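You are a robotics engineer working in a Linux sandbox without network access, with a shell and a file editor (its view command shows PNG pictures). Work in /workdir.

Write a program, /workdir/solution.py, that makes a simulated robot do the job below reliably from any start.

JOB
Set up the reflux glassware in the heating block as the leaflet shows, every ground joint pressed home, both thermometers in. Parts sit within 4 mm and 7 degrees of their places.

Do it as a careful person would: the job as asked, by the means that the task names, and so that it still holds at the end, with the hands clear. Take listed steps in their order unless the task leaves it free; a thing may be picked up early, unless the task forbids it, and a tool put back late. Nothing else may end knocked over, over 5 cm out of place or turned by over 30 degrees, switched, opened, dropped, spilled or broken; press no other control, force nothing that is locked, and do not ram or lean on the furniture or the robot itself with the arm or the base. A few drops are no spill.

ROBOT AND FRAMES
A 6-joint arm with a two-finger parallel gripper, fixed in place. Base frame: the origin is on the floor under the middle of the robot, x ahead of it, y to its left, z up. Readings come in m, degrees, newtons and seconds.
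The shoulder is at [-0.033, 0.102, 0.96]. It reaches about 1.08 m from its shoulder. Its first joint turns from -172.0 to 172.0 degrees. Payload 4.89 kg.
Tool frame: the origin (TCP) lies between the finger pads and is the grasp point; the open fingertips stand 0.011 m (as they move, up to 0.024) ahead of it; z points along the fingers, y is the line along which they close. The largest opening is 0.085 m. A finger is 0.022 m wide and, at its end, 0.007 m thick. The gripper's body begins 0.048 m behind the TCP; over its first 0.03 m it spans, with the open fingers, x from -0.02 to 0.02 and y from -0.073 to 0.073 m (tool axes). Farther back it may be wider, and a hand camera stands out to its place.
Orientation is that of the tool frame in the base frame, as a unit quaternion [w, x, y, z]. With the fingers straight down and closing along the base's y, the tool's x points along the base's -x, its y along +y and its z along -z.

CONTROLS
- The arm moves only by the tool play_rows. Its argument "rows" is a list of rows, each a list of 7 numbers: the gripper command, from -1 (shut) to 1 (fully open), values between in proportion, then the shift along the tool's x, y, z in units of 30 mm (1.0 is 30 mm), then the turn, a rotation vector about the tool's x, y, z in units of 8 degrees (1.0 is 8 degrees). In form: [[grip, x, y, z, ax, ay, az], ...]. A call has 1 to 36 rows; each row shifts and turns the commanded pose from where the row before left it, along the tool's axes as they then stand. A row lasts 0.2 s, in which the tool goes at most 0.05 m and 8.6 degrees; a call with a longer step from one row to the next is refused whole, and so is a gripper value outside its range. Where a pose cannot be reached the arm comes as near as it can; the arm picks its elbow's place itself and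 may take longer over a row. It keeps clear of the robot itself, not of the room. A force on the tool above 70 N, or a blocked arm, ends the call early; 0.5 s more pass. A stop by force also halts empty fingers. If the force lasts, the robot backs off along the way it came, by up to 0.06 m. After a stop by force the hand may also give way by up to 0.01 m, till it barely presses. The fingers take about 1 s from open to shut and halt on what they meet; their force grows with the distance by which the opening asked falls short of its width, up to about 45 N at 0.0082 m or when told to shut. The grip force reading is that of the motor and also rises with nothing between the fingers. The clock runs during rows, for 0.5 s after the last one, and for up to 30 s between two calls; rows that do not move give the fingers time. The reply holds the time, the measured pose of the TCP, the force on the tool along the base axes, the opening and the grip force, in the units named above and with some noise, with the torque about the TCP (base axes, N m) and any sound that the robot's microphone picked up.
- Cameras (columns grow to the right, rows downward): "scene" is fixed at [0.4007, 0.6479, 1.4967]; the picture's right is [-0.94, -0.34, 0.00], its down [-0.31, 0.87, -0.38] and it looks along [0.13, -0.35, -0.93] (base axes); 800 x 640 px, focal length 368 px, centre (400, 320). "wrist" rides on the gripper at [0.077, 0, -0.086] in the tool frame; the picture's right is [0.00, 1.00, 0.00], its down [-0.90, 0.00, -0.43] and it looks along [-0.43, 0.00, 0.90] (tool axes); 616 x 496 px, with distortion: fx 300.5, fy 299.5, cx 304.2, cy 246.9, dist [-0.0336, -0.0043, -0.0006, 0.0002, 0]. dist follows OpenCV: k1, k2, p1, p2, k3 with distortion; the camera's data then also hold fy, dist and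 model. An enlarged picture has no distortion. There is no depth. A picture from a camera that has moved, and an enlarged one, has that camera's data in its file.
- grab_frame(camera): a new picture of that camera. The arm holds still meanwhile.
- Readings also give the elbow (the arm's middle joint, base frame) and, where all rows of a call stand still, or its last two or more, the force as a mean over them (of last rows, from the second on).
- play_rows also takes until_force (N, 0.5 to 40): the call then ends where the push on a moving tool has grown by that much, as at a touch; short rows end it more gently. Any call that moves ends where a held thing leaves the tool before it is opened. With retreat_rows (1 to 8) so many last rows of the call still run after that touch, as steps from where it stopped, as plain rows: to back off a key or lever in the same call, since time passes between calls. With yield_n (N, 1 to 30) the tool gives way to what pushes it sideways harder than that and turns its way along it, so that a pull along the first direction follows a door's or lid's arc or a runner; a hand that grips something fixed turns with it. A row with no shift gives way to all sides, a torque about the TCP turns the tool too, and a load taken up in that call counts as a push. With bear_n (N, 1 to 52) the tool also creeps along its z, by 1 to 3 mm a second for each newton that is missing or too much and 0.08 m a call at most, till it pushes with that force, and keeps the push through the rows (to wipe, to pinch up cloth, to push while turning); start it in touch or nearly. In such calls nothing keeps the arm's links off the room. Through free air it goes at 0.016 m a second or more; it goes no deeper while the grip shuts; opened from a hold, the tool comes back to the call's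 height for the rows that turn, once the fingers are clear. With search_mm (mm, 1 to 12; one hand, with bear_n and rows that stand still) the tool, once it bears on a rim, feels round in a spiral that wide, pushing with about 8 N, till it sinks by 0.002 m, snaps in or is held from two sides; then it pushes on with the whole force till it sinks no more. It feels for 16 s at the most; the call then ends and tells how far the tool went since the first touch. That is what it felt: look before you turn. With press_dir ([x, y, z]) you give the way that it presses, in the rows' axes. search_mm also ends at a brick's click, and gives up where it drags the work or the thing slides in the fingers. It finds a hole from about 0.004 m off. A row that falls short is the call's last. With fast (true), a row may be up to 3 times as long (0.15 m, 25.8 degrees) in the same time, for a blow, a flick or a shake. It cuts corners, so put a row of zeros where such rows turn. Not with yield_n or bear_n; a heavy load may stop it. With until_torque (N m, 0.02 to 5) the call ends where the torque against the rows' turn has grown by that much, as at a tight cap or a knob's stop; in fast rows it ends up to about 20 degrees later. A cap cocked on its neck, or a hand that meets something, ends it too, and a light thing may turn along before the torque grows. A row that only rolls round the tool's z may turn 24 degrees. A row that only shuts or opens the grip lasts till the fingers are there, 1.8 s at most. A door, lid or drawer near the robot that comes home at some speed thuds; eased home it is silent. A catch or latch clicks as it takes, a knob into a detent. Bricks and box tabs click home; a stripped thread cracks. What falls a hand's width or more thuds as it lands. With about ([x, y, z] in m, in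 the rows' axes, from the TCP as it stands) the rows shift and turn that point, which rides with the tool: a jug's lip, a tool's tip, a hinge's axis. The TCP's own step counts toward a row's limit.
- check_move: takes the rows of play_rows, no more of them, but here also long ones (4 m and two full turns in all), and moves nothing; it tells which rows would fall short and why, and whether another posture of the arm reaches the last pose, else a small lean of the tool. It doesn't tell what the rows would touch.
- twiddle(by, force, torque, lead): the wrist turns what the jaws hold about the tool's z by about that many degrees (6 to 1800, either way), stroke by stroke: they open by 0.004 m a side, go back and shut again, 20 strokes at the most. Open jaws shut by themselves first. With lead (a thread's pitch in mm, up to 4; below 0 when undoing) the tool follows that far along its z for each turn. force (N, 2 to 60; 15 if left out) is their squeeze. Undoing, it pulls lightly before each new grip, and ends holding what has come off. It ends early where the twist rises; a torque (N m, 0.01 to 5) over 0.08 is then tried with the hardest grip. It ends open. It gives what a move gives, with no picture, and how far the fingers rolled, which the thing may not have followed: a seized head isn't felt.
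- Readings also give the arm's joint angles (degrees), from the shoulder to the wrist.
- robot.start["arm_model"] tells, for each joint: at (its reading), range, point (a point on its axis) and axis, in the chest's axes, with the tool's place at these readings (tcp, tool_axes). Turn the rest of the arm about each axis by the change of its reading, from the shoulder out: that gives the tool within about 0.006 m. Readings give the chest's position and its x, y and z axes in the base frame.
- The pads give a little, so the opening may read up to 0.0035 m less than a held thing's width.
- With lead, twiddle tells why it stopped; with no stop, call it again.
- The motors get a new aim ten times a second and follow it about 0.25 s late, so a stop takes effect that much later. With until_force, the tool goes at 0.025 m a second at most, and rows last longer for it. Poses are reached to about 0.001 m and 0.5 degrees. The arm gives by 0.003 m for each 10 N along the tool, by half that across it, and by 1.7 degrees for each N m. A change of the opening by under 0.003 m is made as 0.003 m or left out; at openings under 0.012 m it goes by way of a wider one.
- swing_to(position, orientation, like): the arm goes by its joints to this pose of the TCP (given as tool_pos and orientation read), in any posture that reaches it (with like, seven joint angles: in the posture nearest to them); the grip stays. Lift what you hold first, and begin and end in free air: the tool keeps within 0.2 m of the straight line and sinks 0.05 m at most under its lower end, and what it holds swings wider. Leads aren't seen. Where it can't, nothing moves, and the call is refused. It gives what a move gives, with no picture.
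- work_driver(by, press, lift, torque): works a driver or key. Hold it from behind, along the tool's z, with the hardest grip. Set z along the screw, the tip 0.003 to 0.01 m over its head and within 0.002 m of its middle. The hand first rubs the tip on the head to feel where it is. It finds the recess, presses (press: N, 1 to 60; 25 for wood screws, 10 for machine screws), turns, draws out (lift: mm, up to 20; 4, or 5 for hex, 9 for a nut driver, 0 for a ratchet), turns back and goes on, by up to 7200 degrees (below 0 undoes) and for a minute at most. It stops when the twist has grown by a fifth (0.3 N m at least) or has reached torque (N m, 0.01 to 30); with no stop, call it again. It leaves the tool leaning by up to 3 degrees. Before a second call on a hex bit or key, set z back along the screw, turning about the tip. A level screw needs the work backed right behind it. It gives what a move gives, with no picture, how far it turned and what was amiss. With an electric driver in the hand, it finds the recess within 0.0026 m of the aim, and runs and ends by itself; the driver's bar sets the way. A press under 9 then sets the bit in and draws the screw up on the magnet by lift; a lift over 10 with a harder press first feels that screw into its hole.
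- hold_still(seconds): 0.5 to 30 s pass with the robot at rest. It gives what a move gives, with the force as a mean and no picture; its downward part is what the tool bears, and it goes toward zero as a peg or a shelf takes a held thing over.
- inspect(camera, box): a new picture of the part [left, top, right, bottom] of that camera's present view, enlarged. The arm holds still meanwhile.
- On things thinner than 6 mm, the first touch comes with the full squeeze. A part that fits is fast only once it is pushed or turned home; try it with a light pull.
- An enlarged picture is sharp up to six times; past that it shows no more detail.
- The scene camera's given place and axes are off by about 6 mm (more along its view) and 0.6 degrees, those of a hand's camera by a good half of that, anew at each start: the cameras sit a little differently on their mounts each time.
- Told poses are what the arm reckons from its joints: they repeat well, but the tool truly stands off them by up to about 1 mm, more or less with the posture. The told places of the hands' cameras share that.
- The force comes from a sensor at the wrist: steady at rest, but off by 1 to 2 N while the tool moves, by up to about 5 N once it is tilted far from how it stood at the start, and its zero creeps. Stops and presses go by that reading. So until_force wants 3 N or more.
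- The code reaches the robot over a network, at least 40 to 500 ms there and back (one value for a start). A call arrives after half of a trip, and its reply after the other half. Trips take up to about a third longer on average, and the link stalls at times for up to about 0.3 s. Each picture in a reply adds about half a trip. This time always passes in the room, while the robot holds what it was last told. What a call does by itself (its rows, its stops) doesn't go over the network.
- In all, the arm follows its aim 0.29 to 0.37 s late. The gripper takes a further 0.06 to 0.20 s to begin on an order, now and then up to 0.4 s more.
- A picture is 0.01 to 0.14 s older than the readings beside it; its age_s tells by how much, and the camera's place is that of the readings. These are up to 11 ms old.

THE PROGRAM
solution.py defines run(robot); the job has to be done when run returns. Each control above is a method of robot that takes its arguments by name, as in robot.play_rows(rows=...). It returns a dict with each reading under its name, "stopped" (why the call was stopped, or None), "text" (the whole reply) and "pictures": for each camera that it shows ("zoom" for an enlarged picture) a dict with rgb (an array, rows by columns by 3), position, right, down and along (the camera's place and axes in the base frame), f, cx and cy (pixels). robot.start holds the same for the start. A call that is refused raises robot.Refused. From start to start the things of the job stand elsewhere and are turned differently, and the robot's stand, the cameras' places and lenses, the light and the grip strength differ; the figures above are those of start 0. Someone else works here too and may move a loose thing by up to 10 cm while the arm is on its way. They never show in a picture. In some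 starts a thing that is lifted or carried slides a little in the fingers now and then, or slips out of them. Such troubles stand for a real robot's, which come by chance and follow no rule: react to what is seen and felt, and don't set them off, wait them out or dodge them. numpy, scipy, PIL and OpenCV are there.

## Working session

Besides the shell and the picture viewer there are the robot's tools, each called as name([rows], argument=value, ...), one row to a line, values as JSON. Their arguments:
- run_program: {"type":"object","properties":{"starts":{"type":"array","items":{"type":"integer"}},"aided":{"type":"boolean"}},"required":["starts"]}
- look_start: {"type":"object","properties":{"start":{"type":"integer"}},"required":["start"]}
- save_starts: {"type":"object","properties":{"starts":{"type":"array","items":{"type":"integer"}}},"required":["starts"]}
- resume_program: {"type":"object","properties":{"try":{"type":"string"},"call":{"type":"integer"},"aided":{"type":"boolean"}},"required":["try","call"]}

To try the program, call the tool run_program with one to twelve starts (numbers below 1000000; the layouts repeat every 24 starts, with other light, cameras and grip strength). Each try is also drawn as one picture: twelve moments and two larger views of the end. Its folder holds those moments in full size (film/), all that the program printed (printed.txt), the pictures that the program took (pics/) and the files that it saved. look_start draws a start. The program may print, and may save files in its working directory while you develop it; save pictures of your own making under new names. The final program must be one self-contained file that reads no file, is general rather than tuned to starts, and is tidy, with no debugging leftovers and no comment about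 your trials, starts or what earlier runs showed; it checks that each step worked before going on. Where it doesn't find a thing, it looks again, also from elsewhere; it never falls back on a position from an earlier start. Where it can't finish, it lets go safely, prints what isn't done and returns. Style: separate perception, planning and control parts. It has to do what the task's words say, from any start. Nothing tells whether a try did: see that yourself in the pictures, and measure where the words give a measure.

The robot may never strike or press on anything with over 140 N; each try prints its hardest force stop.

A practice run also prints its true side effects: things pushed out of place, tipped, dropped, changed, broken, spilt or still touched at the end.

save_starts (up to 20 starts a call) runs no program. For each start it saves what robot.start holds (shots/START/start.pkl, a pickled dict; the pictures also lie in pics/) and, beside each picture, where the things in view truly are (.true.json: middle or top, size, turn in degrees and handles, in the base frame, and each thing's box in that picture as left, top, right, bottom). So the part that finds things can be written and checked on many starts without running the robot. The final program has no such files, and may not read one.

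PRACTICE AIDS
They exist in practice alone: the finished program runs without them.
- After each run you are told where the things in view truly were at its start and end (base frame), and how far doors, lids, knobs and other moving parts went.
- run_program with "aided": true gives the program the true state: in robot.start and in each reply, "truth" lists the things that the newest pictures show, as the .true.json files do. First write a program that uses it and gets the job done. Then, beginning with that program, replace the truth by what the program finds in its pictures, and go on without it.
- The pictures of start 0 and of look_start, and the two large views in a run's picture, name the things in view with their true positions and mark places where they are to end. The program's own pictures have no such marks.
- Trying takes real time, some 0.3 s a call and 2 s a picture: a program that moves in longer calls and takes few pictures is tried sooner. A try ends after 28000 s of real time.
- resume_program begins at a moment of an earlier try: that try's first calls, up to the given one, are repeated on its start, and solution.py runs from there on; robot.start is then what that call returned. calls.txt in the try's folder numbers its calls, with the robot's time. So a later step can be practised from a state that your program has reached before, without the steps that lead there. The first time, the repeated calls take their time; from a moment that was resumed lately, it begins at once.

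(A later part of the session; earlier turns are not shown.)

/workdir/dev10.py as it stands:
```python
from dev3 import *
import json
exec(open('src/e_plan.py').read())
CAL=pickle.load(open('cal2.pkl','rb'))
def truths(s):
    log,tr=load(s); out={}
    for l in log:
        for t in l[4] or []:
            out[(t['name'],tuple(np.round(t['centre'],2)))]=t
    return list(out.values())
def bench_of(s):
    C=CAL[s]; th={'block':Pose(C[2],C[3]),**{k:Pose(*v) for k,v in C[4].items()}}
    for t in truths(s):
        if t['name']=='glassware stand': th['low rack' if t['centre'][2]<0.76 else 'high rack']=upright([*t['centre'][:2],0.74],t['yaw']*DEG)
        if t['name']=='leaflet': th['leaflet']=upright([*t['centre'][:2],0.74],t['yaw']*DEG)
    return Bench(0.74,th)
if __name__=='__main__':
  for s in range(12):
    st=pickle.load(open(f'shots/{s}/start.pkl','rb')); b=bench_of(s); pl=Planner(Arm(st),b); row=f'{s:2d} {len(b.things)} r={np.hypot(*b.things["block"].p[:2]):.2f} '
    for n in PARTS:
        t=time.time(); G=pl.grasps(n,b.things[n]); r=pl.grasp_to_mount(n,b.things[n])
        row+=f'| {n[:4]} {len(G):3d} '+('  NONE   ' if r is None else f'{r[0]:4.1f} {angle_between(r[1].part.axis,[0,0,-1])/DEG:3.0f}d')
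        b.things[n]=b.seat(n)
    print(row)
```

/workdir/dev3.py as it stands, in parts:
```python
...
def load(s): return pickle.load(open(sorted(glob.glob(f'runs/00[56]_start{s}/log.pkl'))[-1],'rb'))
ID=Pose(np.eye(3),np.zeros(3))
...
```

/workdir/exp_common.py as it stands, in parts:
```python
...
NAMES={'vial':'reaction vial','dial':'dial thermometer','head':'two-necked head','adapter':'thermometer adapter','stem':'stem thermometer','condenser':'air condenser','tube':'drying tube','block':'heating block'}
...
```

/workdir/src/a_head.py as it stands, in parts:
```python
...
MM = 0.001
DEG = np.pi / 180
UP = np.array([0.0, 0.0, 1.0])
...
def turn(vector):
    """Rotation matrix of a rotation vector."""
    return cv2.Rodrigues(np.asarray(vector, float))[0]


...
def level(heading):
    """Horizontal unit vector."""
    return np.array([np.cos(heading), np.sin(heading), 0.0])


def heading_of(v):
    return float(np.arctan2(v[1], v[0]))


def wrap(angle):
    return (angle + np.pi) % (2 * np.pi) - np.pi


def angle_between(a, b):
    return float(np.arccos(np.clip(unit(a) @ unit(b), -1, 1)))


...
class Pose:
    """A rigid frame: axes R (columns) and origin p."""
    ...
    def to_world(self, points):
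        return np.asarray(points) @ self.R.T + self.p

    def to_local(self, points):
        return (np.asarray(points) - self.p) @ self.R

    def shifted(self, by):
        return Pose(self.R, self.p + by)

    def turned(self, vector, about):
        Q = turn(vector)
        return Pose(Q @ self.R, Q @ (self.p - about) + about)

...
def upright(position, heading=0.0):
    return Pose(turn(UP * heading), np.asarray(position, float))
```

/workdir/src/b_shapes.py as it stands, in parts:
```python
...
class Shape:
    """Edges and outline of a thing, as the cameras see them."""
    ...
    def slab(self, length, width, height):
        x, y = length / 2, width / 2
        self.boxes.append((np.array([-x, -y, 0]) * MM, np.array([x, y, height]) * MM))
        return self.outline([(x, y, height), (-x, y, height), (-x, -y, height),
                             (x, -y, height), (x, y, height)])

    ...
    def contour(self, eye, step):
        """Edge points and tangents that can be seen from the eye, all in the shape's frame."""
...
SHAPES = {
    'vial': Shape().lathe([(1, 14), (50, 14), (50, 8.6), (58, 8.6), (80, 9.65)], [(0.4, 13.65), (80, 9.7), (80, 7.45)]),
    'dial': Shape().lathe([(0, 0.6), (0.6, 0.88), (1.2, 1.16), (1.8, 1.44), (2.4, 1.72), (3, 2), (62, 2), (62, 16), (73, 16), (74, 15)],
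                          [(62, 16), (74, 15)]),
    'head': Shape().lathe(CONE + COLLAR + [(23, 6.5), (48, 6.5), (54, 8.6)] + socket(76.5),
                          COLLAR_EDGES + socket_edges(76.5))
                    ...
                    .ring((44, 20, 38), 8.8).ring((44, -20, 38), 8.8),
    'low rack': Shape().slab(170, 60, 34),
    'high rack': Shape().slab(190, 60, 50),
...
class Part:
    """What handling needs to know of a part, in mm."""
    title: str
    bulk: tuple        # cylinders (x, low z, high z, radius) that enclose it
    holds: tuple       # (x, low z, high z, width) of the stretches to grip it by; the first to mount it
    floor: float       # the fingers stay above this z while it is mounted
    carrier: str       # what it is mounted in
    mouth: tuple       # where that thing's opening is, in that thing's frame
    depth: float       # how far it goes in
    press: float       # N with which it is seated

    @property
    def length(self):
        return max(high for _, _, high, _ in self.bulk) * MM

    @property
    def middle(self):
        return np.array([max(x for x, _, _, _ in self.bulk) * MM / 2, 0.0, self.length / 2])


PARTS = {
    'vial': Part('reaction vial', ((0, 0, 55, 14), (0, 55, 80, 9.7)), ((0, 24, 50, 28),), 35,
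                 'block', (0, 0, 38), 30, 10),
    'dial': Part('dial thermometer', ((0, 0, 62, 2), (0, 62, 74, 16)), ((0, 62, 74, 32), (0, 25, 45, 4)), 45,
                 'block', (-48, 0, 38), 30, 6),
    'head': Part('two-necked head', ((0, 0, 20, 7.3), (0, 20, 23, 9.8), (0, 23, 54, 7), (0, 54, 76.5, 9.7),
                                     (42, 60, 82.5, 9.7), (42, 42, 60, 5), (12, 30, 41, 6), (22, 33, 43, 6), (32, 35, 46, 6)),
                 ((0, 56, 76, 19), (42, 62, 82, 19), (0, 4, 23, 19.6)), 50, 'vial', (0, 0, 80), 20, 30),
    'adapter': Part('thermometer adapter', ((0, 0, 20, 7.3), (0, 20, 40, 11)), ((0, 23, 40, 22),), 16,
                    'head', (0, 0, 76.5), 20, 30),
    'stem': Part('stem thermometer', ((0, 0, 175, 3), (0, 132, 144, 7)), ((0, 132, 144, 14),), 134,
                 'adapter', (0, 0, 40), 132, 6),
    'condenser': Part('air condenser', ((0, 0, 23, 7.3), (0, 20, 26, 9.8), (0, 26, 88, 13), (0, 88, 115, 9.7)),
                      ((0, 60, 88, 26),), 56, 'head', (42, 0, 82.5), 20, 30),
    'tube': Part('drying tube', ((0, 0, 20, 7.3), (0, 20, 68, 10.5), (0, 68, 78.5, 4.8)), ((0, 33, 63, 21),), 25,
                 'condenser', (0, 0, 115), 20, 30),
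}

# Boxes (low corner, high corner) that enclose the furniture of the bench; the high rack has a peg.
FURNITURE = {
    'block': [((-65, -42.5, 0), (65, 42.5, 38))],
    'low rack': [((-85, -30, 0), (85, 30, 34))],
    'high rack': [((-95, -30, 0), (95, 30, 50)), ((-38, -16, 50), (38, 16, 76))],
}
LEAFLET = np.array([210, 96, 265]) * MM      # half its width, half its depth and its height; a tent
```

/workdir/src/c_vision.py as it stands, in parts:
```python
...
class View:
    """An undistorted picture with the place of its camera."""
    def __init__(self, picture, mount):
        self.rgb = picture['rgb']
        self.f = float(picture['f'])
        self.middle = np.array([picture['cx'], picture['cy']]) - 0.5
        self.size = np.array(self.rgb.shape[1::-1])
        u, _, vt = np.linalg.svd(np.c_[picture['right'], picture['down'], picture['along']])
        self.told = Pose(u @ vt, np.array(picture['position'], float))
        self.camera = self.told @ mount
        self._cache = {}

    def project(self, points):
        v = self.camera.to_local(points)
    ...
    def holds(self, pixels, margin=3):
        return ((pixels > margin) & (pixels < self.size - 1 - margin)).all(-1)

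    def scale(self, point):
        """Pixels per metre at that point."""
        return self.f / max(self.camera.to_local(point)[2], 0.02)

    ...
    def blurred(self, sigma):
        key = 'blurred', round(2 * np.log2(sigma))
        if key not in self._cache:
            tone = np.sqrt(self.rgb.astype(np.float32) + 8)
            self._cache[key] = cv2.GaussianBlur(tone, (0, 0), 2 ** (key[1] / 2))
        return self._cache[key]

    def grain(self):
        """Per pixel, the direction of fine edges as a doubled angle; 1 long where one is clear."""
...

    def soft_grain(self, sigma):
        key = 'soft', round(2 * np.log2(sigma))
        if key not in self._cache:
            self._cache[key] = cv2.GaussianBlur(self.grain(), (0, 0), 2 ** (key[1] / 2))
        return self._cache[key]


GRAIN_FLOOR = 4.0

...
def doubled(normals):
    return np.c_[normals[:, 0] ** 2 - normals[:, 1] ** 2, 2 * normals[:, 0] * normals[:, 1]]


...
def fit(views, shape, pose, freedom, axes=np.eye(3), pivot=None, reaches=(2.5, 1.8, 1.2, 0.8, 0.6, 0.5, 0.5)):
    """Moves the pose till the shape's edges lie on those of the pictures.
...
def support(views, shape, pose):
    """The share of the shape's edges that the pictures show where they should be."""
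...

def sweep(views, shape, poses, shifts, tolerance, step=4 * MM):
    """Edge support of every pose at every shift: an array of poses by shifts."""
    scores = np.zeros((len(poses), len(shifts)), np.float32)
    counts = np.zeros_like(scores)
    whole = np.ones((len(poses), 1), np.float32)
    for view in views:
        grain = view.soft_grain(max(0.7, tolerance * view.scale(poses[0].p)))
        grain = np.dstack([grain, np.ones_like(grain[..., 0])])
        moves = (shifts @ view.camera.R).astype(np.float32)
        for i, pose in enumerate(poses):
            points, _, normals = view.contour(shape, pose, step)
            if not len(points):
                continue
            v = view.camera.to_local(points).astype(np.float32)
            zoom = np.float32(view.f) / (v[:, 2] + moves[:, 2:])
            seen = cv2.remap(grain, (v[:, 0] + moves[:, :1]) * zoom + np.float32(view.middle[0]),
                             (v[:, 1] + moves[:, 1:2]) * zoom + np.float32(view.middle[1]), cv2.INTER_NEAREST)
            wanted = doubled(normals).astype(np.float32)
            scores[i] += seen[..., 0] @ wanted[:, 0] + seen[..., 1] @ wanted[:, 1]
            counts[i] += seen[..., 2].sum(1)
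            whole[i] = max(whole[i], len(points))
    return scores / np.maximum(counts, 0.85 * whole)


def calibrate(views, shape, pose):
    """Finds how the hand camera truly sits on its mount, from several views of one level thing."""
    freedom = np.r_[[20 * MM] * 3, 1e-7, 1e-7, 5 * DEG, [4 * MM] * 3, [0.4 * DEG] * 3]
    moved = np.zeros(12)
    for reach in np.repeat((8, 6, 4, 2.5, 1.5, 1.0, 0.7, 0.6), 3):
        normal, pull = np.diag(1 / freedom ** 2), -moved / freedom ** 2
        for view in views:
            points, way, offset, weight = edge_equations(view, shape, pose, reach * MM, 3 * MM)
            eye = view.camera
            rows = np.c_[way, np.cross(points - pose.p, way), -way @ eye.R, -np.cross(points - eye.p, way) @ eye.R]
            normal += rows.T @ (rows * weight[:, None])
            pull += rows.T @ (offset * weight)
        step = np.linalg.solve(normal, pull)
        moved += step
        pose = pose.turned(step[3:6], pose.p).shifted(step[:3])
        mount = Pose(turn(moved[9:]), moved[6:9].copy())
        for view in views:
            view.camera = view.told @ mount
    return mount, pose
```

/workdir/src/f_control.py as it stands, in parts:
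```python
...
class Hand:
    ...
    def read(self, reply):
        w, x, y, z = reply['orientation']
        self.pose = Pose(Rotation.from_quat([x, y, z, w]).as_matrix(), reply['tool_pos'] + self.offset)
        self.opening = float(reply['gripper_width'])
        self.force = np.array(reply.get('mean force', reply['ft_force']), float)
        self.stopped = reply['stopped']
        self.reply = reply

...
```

View /workdir/v/a.png

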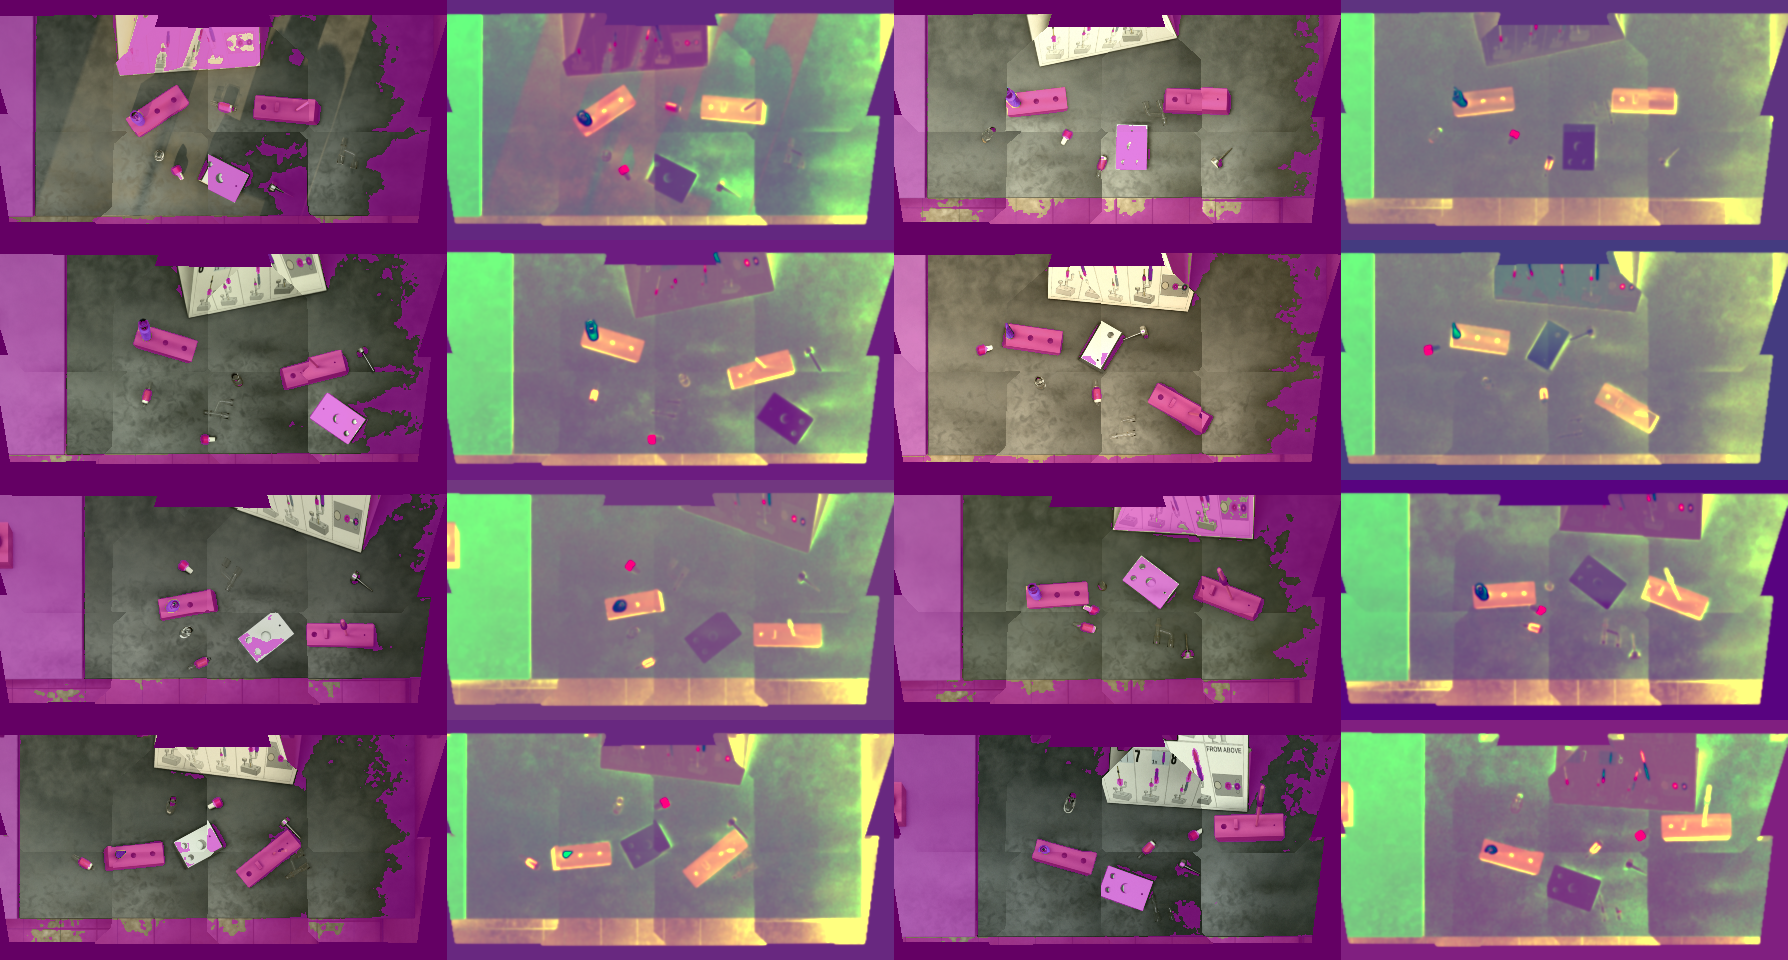

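```bash
cd /workdir && cat > dev12.py <<'E'
from dev10 import *
for n in ('head','dial','adapter','tube','vial','condenser','stem'):
    print(n)
    for s in range(12):
        b=bench_of(s); p=b.things[n]; z0=b.things['block'].p[2]; tr=load(s)[1][NAMES[n]]
        extra=''
        if n in('condenser','stem'):
            r=b.things['low rack' if n=='condenser' else 'high rack']; extra=r.to_local(p.p)/MM
        print('  %.1f %.1f x-tilt %.1f'%(angle_between(p.axis,UP)/DEG,(p.p[2]-z0)/MM,angle_between(p.R[:,0],UP)/DEG),tr['tilt'],tr['centre'][2],extra,end=' |')
    print()
E
python dev12.py
```

```text
head
  90.1 9.7 x-tilt 89.2 90 0.749  |  90.9 9.3 x-tilt 88.8 90 0.749  |  90.0 9.1 x-tilt 89.3 90 0.749  |  90.1 10.4 x-tilt 90.5 90 0.749  |  90.0 9.3 x-tilt 89.4 90 0.749  |  89.7 9.3 x-tilt 90.4 90 0.749  |  91.0 10.5 x-tilt 89.3 90 0.749  |  89.4 8.9 x-tilt 89.0 90 0.749  |  90.2 8.8 x-tilt 89.4 90 0.749  |  90.3 9.4 x-tilt 89.2 90 0.749  |  89.6 8.3 x-tilt 89.7 90 0.749  |  90.0 9.1 x-tilt 88.6 90 0.749  |
dial
  91.5 17.6 x-tilt 89.9 92 0.757  |  76.9 1.6 x-tilt 90.2 77 0.75  |  91.5 18.1 x-tilt 90.0 92 0.757  |  77.0 1.8 x-tilt 90.1 77 0.75  |  77.1 1.6 x-tilt 90.4 77 0.75  |  91.6 17.6 x-tilt 90.0 92 0.757  |  77.0 1.7 x-tilt 89.7 77 0.75  |  76.8 2.1 x-tilt 90.0 77 0.75  |  91.7 17.9 x-tilt 90.0 92 0.757  |  91.5 17.6 x-tilt 90.0 92 0.757  |  75.8 -0.3 x-tilt 89.6 77 0.75  |  92.4 18.4 x-tilt 90.0 92 0.757  |
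adapter
  90.1 10.9 x-tilt 90.0 90 0.751  |  91.0 11.7 x-tilt 90.0 90 0.751  |  89.9 11.1 x-tilt 90.0 90 0.751  |  90.1 11.7 x-tilt 90.0 90 0.751  |  89.8 11.3 x-tilt 90.0 90 0.751  |  90.4 12.1 x-tilt 90.0 90 0.751  |  89.9 11.5 x-tilt 90.0 90 0.751  |  90.6 11.3 x-tilt 90.0 90 0.751  |  89.9 10.9 x-tilt 90.0 90 0.751  |  90.2 11.0 x-tilt 90.0 90 0.751  |  90.5 11.5 x-tilt 90.0 90 0.751  |  90.1 11.1 x-tilt 90.0 90 0.751  |
tube
  89.4 9.8 x-tilt 90.0 90 0.75  |  91.0 10.5 x-tilt 90.1 90 0.75  |  90.7 10.8 x-tilt 90.0 90 0.75  |  90.1 11.1 x-tilt 90.0 90 0.75  |  90.1 10.9 x-tilt 90.0 90 0.75  |  90.1 10.9 x-tilt 90.0 90 0.75  |  89.7 9.8 x-tilt 90.0 90 0.75  |  90.2 10.1 x-tilt 90.0 90 0.75  |  90.1 10.8 x-tilt 90.0 90 0.75  |  89.7 10.2 x-tilt 90.0 90 0.75  |  91.0 10.8 x-tilt 90.0 90 0.75  |  91.2 10.9 x-tilt 90.0 90 0.75  |
vial
  1.5 0.2 x-tilt 90.6 0 0.78  |  0.2 -0.0 x-tilt 90.1 0 0.78  |  0.7 0.2 x-tilt 89.8 0 0.78  |  0.4 0.3 x-tilt 90.1 0 0.78  |  0.9 -0.1 x-tilt 90.2 0 0.78  |  0.6 0.3 x-tilt 89.9 0 0.78  |  0.5 -0.2 x-tilt 90.1 0 0.78  |  0.2 0.2 x-tilt 90.0 0 0.78  |  0.3 -0.1 x-tilt 90.0 0 0.78  |  0.2 0.1 x-tilt 89.8 0 0.78  |  0.2 0.2 x-tilt 89.8 0 0.78  |  0.1 0.5 x-tilt 90.1 0 0.78  |
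condenser
  0.5 13.4 x-tilt 89.8 0 0.811 [-54.26   1.1   12.83] |  0.0 14.0 x-tilt 90.0 0 0.811 [-55.54  -0.01  13.58] |  0.5 14.0 x-tilt 89.6 0 0.811 [-54.72   0.74  14.16] |  0.2 14.4 x-tilt 90.1 0 0.811 [-54.54  -1.06  14.17] |  0.3 14.3 x-tilt 90.2 0 0.811 [-56.7    0.36  14.71] |  0.3 14.0 x-tilt 89.9 0 0.811 [-55.27   1.12  13.6 ] |  0.3 13.5 x-tilt 90.1 0 0.811 [-56.5   -0.91  13.44] |  0.2 13.4 x-tilt 89.9 0 0.811 [-53.75   0.21  12.68] |  0.1 13.3 x-tilt 89.9 0 0.811 [-56.55   0.44  13.48] |  0.2 13.7 x-tilt 89.9 0 0.811 [-56.49   0.73  13.69] |  0.4 13.5 x-tilt 90.1 0 0.811 [-55.5    1.48  13.84] |  0.1 13.6 x-tilt 90.0 0 0.811 [-55.75  -1.09  13.41] |
stem
  1.5 2.5 x-tilt 90.1 2 0.831 [20.83  0.47  1.88] |  1.5 2.2 x-tilt 90.2 2 0.831 [19.33 -0.03  1.77] |  1.3 2.8 x-tilt 90.3 2 0.831 [20.86  1.07  2.87] |  1.5 2.7 x-tilt 89.9 2 0.831 [19.51 -1.33  2.47] |  1.7 3.5 x-tilt 89.5 2 0.831 [18.1  -0.69  3.94] |  1.6 4.1 x-tilt 90.2 2 0.831 [19.75  0.15  3.67] |  1.6 2.6 x-tilt 90.2 2 0.831 [17.96 -0.65  2.59] |  1.4 2.8 x-tilt 89.5 2 0.831 [21.31  0.7   2.07] |  1.5 2.6 x-tilt 90.5 2 0.831 [19.54  0.79  2.77] |  1.9 2.3 x-tilt 91.0 2 0.831 [19.24  2.67  2.22] |  1.6 2.8 x-tilt 90.2 2 0.831 [19.17  0.97  3.08] |  1.4 2.4 x-tilt 90.3 2 0.831 [18.86 -0.33  2.16] |
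```

```bash
cd /workdir && python - <<'E'
s=open('src/c_vision.py').read()
a=s.index("    def soft_grain"); b=s.index("GRAIN_FLOOR = 4.0")
s=s[:a]+'''    def tint(self):
        """Per pixel, red against blue and green against both, as logarithms."""
        if 'tint' not in self._cache:
            r, g, b = np.moveaxis(2 * np.log(self.blurred(2.0)), 2, 0)
            self._cache['tint'] = np.dstack([r - b, g - (r + b) / 2])
        return self._cache['tint']

    def blind_to(self, hulls):
        """From now on, searches pass over what lies in front of or behind these sets of points."""
        self.heeded = np.ones(self.rgb.shape[:2], np.float32)
        for points in hulls:
            if self.camera.to_local(points)[:, 2].min() > 0.01:
                corners = np.clip(self.project(points), -20000, 20000).astype(np.int32)
                cv2.fillConvexPoly(self.heeded, cv2.convexHull(corners), 0)
        self._cache = {key: value for key, value in self._cache.items() if key[0] != 'field'}

    def field(self, sigma, signed):
        """What searches match: the grain, or if signed the way to the brighter side; then a plane of ones."""
        key = 'field', round(2 * np.log2(sigma)), signed
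        if key not in self._cache:
            sigma = 2 ** (key[1] / 2)
            if signed:
                tone = np.log(self.blurred(sigma).sum(2))
                slope = np.dstack(np.gradient(tone)[::-1]) * sigma
                values = slope / (np.linalg.norm(slope, axis=2, keepdims=True) + 0.04) * self.heeded[..., None]
            else:
                values = cv2.GaussianBlur(self.grain() * self.heeded[..., None], (0, 0), sigma)
            self._cache[key] = np.dstack([values, np.ones_like(self.heeded)]).astype(np.float32)
        return self._cache[key]


'''+s[b:]
s=s.replace("""        self._cache = {}

    def project""","""        self.heeded = np.ones(self.rgb.shape[:2], np.float32)
        self._cache = {}

    def project""")
a=s.index("def sweep("); b=s.index("def calibrate(")
s=s[:a]+'''def sweep(views, shape, poses, shifts, tolerance, step=4 * MM, signed=False):
    """Edge support of every pose at every shift: an array of poses by shifts.

    signed: only outlines count that are brighter inside than outside.
    """
    scores = np.zeros((len(poses), len(shifts)), np.float32)
    counts = np.zeros_like(scores)
    whole = np.ones((len(poses), 1), np.float32)
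    for view in views:
        values = view.field(max(0.7, tolerance * view.scale(poses[0].p)), signed)
        moves = (shifts @ view.camera.R).astype(np.float32)
        for i, pose in enumerate(poses):
            points, _, normals = view.contour(shape, pose, step)
            if not len(points):
                continue
            v = view.camera.to_local(points).astype(np.float32)
            zoom = np.float32(view.f) / np.maximum(v[:, 2] + moves[:, 2:], np.float32(1e-3))
            seen = cv2.remap(values, (v[:, 0] + moves[:, :1]) * zoom + np.float32(view.middle[0]),
                             (v[:, 1] + moves[:, 1:2]) * zoom + np.float32(view.middle[1]), cv2.INTER_NEAREST)
            wanted = (normals if signed else doubled(normals)).astype(np.float32)
            scores[i] += seen[..., 0] @ wanted[:, 0] + seen[..., 1] @ wanted[:, 1]
            counts[i] += seen[..., 2].sum(1)
            whole[i] = max(whole[i], len(points))
    return scores / np.maximum(counts, 0.85 * whole)


'''+s[b:]
open('src/c_vision.py','w').write(s)

s=open('src/b_shapes.py').read()
s=s.replace("""    'low rack': Shape().slab(170, 60, 34),""","""    'block top': Shape().slab(130.3, 85.3, 38),
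    'low rack': Shape().slab(170, 60, 34),""")
s=s.replace("""    press: float       # N with which it is seated
""","""    ground: bool       # whether it has a ground joint, which has to be pressed home
    rests: tuple       # (tilt in degrees, turn about its axis in degrees, height of its origin) on the bench
""")
a=s.index("PARTS = {"); b=s.index("# Boxes (low corner")
s=s[:a]+'''PARTS = {
    'vial': Part('reaction vial', ((0, 0, 55, 14), (0, 55, 80, 9.7)), ((0, 24, 50, 28),), 35,
                 'block', (0, 0, 38), 30, False, ((0, 0, 0), (90, 90, 14), (180, 0, 80))),
    'dial': Part('dial thermometer', ((0, 0, 62, 2), (0, 62, 74, 16)), ((0, 62, 74, 32), (0, 25, 45, 4)), 45,
                 'block', (-48, 0, 38), 30, False, ((77, 90, 1.7), (91.6, 90, 17.8), (180, 0, 74))),
    'head': Part('two-necked head', ((0, 0, 20, 7.3), (0, 20, 23, 9.8), (0, 23, 54, 7), (0, 54, 76.5, 9.7),
                                     (42, 60, 82.5, 9.7), (42, 42, 60, 5), (12, 30, 41, 6), (22, 33, 43, 6),
                                     (32, 35, 46, 6)),
                 ((0, 56, 76, 19), (42, 62, 82, 19), (0, 4, 23, 19.6)), 50,
                 'vial', (0, 0, 80), 20, True, ((90, 90, 9.5), (90, -90, 9.5))),
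    'adapter': Part('thermometer adapter', ((0, 0, 20, 7.3), (0, 20, 40, 11)), ((0, 23, 40, 22),), 16,
                    'head', (0, 0, 76.5), 20, True, ((90, 90, 11.1), (180, 0, 40))),
    'stem': Part('stem thermometer', ((0, 0, 175, 3), (0, 132, 144, 7)), ((0, 132, 144, 14),), 134,
                 'adapter', (0, 0, 40), 132, False, ((88.3, 90, 3),)),
    'condenser': Part('air condenser', ((0, 0, 23, 7.3), (0, 20, 26, 9.8), (0, 26, 88, 13), (0, 88, 115, 9.7)),
                      ((0, 60, 88, 26),), 56, 'head', (42, 0, 82.5), 20, True, ((90, 90, 13), (180, 0, 115))),
    'tube': Part('drying tube', ((0, 0, 20, 7.3), (0, 20, 68, 10.5), (0, 68, 78.5, 4.8)), ((0, 33, 63, 21),), 25,
                 'condenser', (0, 0, 115), 20, True, ((90, 90, 10.5),)),
}
RACKS = {'condenser': ('low rack', 13.7 * MM), 'stem': ('high rack', 3 * MM)}    # with the height of the part's origin

'''+s[b:]
s+='''BENCH_HEADING = 45 * DEG                     # the way in which the bench lies from the robot
BENCH_HEIGHT, BENCH_WIDTH = 0.74, 1.2
'''
open('src/b_shapes.py','w').write(s)
E
cat > src/d_find.py <<'E'
def grid(frame, xs, ys):
    """Points of a level grid in that frame."""
    x, y = np.meshgrid(xs, ys, indexing='ij')
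    return frame.to_world(np.c_[x.ravel(), y.ravel(), np.zeros(x.size)])


def mosaic(views, points, plane):
    """plane(view) at the points, as the mean over the views that show them; nan where none does."""
    total, count = 0.0, np.zeros((len(points), 1))
    for view in views:
        pixels = view.project(points)
        inside = view.holds(pixels)[:, None]
        column, row = np.clip(np.rint(pixels), 0, view.size - 1).astype(int).T
        total, count = total + np.atleast_3d(plane(view))[row, column] * inside, count + inside
    return total / np.where(count > 0, count, np.nan)


def hulls(name, pose, margin):
    """Sets of points whose convex hulls cover a thing."""
    def box(low, high):
        return np.array(np.meshgrid(*np.c_[np.array(low) - margin, np.array(high) + margin])).reshape(3, -1).T
    if name == 'leaflet':
        width, depth, height = LEAFLET
        sets = [np.r_[box((-width, -depth, 0), (width, depth, 0)), box((-width, 0, height), (width, 0, height))]]
    elif name in FURNITURE:
        sets = [box(np.array(low) * MM, np.array(high) * MM) for low, high in FURNITURE[name]]
    else:
        ring = np.array([level(w) for w in np.arange(12) * np.pi / 6])
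        sets = [np.r_[ring * (r + margin) + [x, 0, low - margin], ring * (r + margin) + [x, 0, high + margin]]
                for x, low, high, r in np.array(PARTS[name].bulk) * MM]
    return [pose.to_world(points) for points in sets]


def pass_over(views, things, margin=4 * MM):
    """Makes searches in these views pass over things that are known already."""
    known = [points for name, pose in things.items() for points in hulls(name, pose, margin)]
    for view in views:
        view.blind_to(known)


def scan(views, shape, poses, cells, tolerance, step, signed=False):
    """Tries the poses, given at the origin, on every cell: (score, pose) for the best of each patch of cells."""
    _, patches = np.unique(np.floor(cells[:, :2] / 0.09), axis=0, return_inverse=True)
    found = []
    for patch in range(patches.max(initial=-1) + 1):
        points = cells[patches.ravel() == patch]
        middle = points.mean(0)
        near = [view for view in views if view.holds(view.project(middle), -0.09 * view.scale(middle))]
        scores = sweep(near, shape, [pose.shifted(middle) for pose in poses], points - middle, tolerance, step, signed)
        i, j = np.unravel_index(scores.argmax(), scores.shape)
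        found.append((float(scores[i, j]), poses[i].shifted(points[j])))
    return sorted(found, key=lambda entry: -entry[0])


def fit_level(views, shape, pose, reaches, pivot=None):
    """A fit that only slides and turns the thing on the bench."""
    return fit(views, shape, pose, [10 * MM, 10 * MM, 0, 0, 0, 10 * DEG], pivot=pivot, reaches=reaches)


def find_bench(views, frame):
    """The frame in the middle of the bench's front edge, and the points of the top that are bare."""
    ahead, across = np.arange(0.45, 1.15, 0.005), np.arange(-0.9, 0.9, 0.005)
    points = grid(frame, ahead, across)
    tint = mosaic(views, points, View.tint)
    off = np.abs(tint - np.nanmedian(tint, 0)) / [0.4, 0.13]
    top = np.where(np.isnan(off[:, 0]), 0, np.where(off.max(1) < 1, 1, -1)).reshape(len(ahead), len(across))
    front = np.cumsum(top.sum(1)).argmin()
    middle = np.convolve(top[front:].sum(0), np.ones(round(BENCH_WIDTH / 0.005)), 'same')
    middle = across[np.flatnonzero(middle > middle.max() - 5)[-1]]
    bare = cv2.erode((top > 0).astype(np.uint8), np.ones((17, 17), np.uint8))[::4, ::4] > 0
    return frame @ upright([ahead[front], middle, 0]), points.reshape(*top.shape, 3)[::4, ::4][bare]


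def find_furniture(views, name, cells):
    """Where a block, a rack or the leaflet stands: (support, pose)."""
    headings = np.arange(-45, 46, 3) * DEG + BENCH_HEADING - np.pi / 2 if name == 'leaflet' else np.arange(0, 180, 5) * DEG
    outline = SHAPES['block top' if name == 'block' else name]
    score, pose = scan(views, outline, [upright([0, 0, 0], way) for way in headings], cells, 3 * MM, 12 * MM, True)[0]
    pose = fit_level(views, outline, pose, (7, 5, 3, 2))
    if name == 'block':
        both = [fit_level(views, SHAPES[name], pose.turned(UP * way, pose.p), (2, 1.5)) for way in (0, np.pi)]
        pose = max(both, key=lambda pose: support(views, SHAPES[name], pose))
    return score, pose


def resting(name, rest, heading=0.0):
    """The pose of a part that rests on a level top, with its middle over the origin."""
    tilt, roll, height = rest
    R = turn(UP * heading) @ turn([0, tilt * DEG, 0]) @ turn(UP * roll * DEG)
    return Pose(R, -R @ PARTS[name].middle * [1, 1, 0] + UP * height * MM)


def cluttered(views, cells, height):
    """The cells near which the views show edges that belong to no known thing."""
    def busy(view):
        sharp = (np.linalg.norm(view.grain(), axis=2) > 0.6) * view.heeded
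        return cv2.GaussianBlur(sharp, (0, 0), 9 * MM * view.scale(cells.mean(0)))
    return cells[np.nan_to_num(mosaic(views, cells + UP * height, busy)[:, 0]) > BUSY]


BUSY = 0.06


def find_part(views, name, cells, things, count=4):
    """Likely poses of a part whose middle is over one of the cells, best first: (support, pose)."""
    part, shape = PARTS[name], SHAPES[name]
    found = []
    if name in RACKS:
        rack, height = RACKS[name]
        holes = grid(things[rack], np.arange(-0.075, 0.076, 0.002), np.arange(-0.008, 0.009, 0.002))
        holes = holes[np.linalg.norm(holes[:, None] - cells[::7], axis=2).min(1) < 0.02]
        pass_over(views, {})
        found += scan(views, shape, [upright(UP * height)], holes, 1.5 * MM, 3 * MM)
    pass_over(views, things)
    busy = cluttered(views, cells, 0.015)
    for rest in part.rests:
        headings = np.arange(0, 360, 5 if part.length < 0.1 else 3) * DEG if rest[0] % 180 else [0.0]
        found += scan(views, shape, [resting(name, rest, way) for way in headings], busy, 1.2 * MM, 4 * MM)
    found.sort(key=lambda entry: -entry[0])
    fitted = []
    for _, pose in found[:2 * count]:
        pose = fit_level(views, shape, pose, (2.5, 1.8, 1.2), part.middle)
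        fitted.append((float(sweep(views, shape, [pose], np.zeros((1, 3)), 0, 1.5 * MM)[0, 0]), pose))
    return sorted(fitted, key=lambda entry: -entry[0])[:count]


E
cat > dev13.py <<'E'
from dev10 import *
exec(open('src/c_vision.py').read()); exec(open('src/d_find.py').read())
for s in map(int,sys.argv[1:]):
    log,tr=load(s); V=[View(l[3],ID) for l in log if l[0]=='survey']; B=bench_of(s); t=time.time()
    frame,bare=find_bench(V,upright(UP*0.74,BENCH_HEADING)); things={}
    row=f'{s} bench {turn(-UP*BENCH_HEADING)@frame.p} {len(bare)}'
    cells=grid(frame,np.arange(0.03,0.5,0.006),np.arange(-0.55,0.55,0.006))
    for n in ('leaflet','block','high rack','low rack'):
        pass_over(V,things)
        sc,p=find_furniture(V,n,grid(frame,np.arange(0.4,0.7,0.006),np.arange(-0.45,0.45,0.006)) if n=='leaflet' else cells); things[n]=p
        row+=f' | {n} {sc:.2f} {np.linalg.norm(p.p-B.things[n].p)/MM:.0f} {wrap(heading_of(p.R[:,0])-heading_of(B.things[n].R[:,0]))/DEG:.0f}'
    print(row,'%.1fs'%(time.time()-t))
    cells=grid(frame,np.arange(0.02,0.5,0.003),np.arange(-0.56,0.56,0.003))
    for n in ('condenser','stem','adapter','tube','dial','vial','head'):
        t=time.time(); F=find_part(V,n,cells,things); T=B.things[n]; m=PARTS[n].middle
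        print('    %-9s'%n,' '.join(f'[{sc:.2f} {np.linalg.norm(p.to_world(m)-T.to_world(m))/MM:.0f}mm {angle_between(p.axis,T.axis)/DEG:.0f}]' for sc,p in F),'%.1fs'%(time.time()-t))
        things[n]=F[0][1]
E
python dev13.py 0 1 2
```

```text
0 bench [ 0.53 -0.08  0.74] 963 | leaflet 0.74 3 0 | block 0.75 4 0 | high rack 0.60 9 179 | low rack 0.61 5 -179 10.3s
    condenser [0.69 118mm 180] [0.25 460mm 180] [0.23 294mm 90] [0.21 161mm 90] 13.9s
    stem      [0.49 643mm 89] [0.44 331mm 87] [0.44 322mm 89] [0.43 345mm 87] 8.3s
    adapter   [0.61 3mm 0] [0.49 12mm 90] [0.43 16mm 90] [0.40 285mm 90] 3.6s
    tube      [0.37 4mm 1] [0.23 329mm 115] [0.20 449mm 31] [0.19 310mm 102] 6.0s
    dial      [0.67 4mm 0] [0.57 7mm 15] [0.46 124mm 155] [0.44 188mm 27] 9.7s
    vial      [0.39 397mm 91] [0.36 676mm 91] [0.31 760mm 91] [0.28 289mm 90] 5.9s
    head      [0.27 3mm 1] [0.19 481mm 108] [0.19 189mm 75] [0.17 236mm 76] 14.3s
1 bench [ 0.45 -0.07  0.74] 991 | leaflet 0.76 8 -0 | block 0.71 4 0 | high rack 0.67 6 178 | low rack 0.58 6 180 10.2s
    condenser [0.37 347mm 180] [0.33 348mm 90] [0.32 334mm 180] [0.31 383mm 90] 13.6s
    stem      [0.64 319mm 89] [0.61 302mm 87] [0.58 298mm 87] [0.55 343mm 87] 11.8s
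    adapter   [0.48 5mm 1] [0.39 15mm 89] [0.37 329mm 63] [0.34 15mm 89] 5.5s
    tube      [0.32 169mm 110] [0.28 444mm 163] [0.28 5mm 1] [0.27 196mm 59] 5.8s
    dial      [0.56 3mm 1] [0.41 555mm 132] [0.41 410mm 46] [0.39 366mm 132] 9.8s
    vial      [0.63 5mm 0] [0.48 248mm 90] [0.44 229mm 90] [0.43 286mm 90] 3.7s
    head      [0.28 634mm 19] [0.22 626mm 7] [0.22 362mm 20] [0.22 535mm 9] 11.8s
2 bench [ 0.54 -0.06  0.74] 937 | leaflet 0.73 4 1 | block 0.81 3 0 | high rack 0.57 3 179 | low rack 0.62 4 -180 11.0s
    condenser [0.45 300mm 179] [0.32 317mm 179] [0.32 396mm 90] [0.28 413mm 179] 12.7s
    stem      [0.79 775mm 89] [0.79 773mm 89] [0.77 804mm 89] [0.75 774mm 88] 11.0s
    adapter   [0.57 4mm 1] [0.35 232mm 90] [0.34 115mm 104] [0.33 570mm 0] 4.8s
    tube      [0.41 287mm 104] [0.37 301mm 76] [0.35 326mm 106] [0.34 262mm 75] 5.4s
    dial      [0.77 4mm 1] [0.66 10mm 15] [0.48 23mm 15] [0.46 429mm 89] 9.9s
    vial      [0.47 84mm 179] [0.47 84mm 179] [0.31 596mm 179] [0.31 569mm 179] 4.8s
    head      [0.20 4mm 1] [0.17 479mm 175] [0.17 451mm 24] [0.17 507mm 168] 12.0s
```

```bash
cd /workdir && cat > dev14.py <<'E'
from dev10 import *
exec(open('src/c_vision.py').read()); exec(open('src/d_find.py').read())
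F=upright(UP*0.74,BENCH_HEADING)
for s in range(12):
    log,tr=load(s); V=[View(l[3],Pose(*CAL[s][:2])) for l in log if l[0]=='survey']; B=bench_of(s)
    P=grid(F,np.arange(.6,1,.01),np.arange(-.45,.35,.01)); T=mosaic(V,P,View.tint); g=np.nanmedian(T,0); row=f'{s:2d} {g} '
    for n,z in (('adapter',32),('tube',45),('condenser',60),('stem',100)):
        row+=f'{n[:4]} {mosaic(V,B.things[n].to_world([[0,0,z*MM]]),View.tint)[0]-g} '
    row+=f"wood {mosaic(V,B.things['low rack'].to_world([[.03,0,.034]]),View.tint)[0]-g}"
    row+=f" floor {np.nanpercentile(mosaic(V,grid(F,[.525],np.arange(-.5,.35,.01)),View.tint)[:,0]-g[0],[10,50])} green {np.nanmedian(mosaic(V,grid(F,np.arange(.62,1,.01),[.59]),View.tint),0)-g} right {np.nanmedian(mosaic(V,grid(F,np.arange(.62,1,.01),[-.58]),View.tint),0)-g}"
    print(row)
E
python dev14.py
```

```text
 0 [0.14 0.1 ] adap [ 0.73 -0.41] tube [ 0.35 -0.13] cond [-0.03 -0.05] stem [ 0.2  -0.03] wood [0.78 0.08] floor [nan nan] green [-0.11  0.13] right [0.02 0.08]
 1 [0.15 0.08] adap [ 0.51 -0.33] tube [ 0.49 -0.03] cond [-0.46 -0.03] stem [1.48 0.59] wood [0.52 0.04] floor [nan nan] green [-0.05  0.14] right [0.12 0.05]
 2 [0.09 0.1 ] adap [ 1.03 -0.41] tube [1.43 0.24] cond [-0.77 -0.07] stem [1.59 0.62] wood [0.68 0.07] floor [nan nan] green [-0.05  0.13] right [0.07 0.06]
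 3 [-0.01  0.11] adap [ 0.94 -0.39] tube [0.99 0.05] cond [-0.44 -0.11] stem [1.67 0.61] wood [0.56 0.03] floor [nan nan] green [-0.02  0.13] right [0.04 0.04]
 4 [0.29 0.08] adap [ 0.55 -0.34] tube [0.52 0.02] cond [-1.69  0.26] stem [1.16 0.45] wood [0.68 0.09] floor [nan nan] green [-0.08  0.13] right [0.17 0.06]
 5 [0.06 0.15] adap [ 0.93 -0.41] tube [1.62 0.3 ] cond [-0.04 -0.11] stem [1.16 0.36] wood [0.69 0.05] floor [nan nan] green [-0.05  0.14] right [0.1  0.07]
 6 [0.06 0.07] adap [ 0.86 -0.38] tube [ 0.74 -0.  ] cond [-0.5  -0.07] stem [1.14 0.36] wood [0.61 0.05] floor [nan nan] green [-0.04  0.14] right [0.04 0.04]
 7 [0.16 0.13] adap [ 0.95 -0.43] tube [ 0.81 -0.01] cond [-0.32 -0.09] stem [1.52 0.57] wood [0.7  0.07] floor [nan nan] green [-0.06  0.13] right [0.14 0.08]
 8 [0.03 0.06] adap [ 0.83 -0.39] tube [0.82 0.03] cond [-0.54 -0.09] stem [1.31 0.44] wood [0.62 0.05] floor [nan nan] green [-0.03  0.13] right [0.06 0.03]
 9 [0.1 0.1] adap [ 1.32 -0.42] tube [ 0.76 -0.02] cond [-1.04  0.05] stem [1.14 0.37] wood [0.53 0.02] floor [nan nan] green [-0.04  0.13] right [0.13 0.08]
10 [0.18 0.08] adap [ 0.89 -0.4 ] tube [0.8 0. ] cond [-0.09 -0.11] stem [1.89 0.73] wood [0.57 0.03] floor [0.34 0.43] green [-0.03  0.13] right [0.05 0.07]
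11 [-0.    0.09] adap [ 1.56 -0.49] tube [0.86 0.02] cond [-0.27 -0.08] stem [1.37 0.53] wood [0.59 0.03] floor [nan nan] green [-0.04  0.14] right [0.03 0.04]
numpy/lib/_nanfunctions_impl.py:1406: RuntimeWarning: All-NaN slice encountered
  return _nanquantile_unchecked(
```

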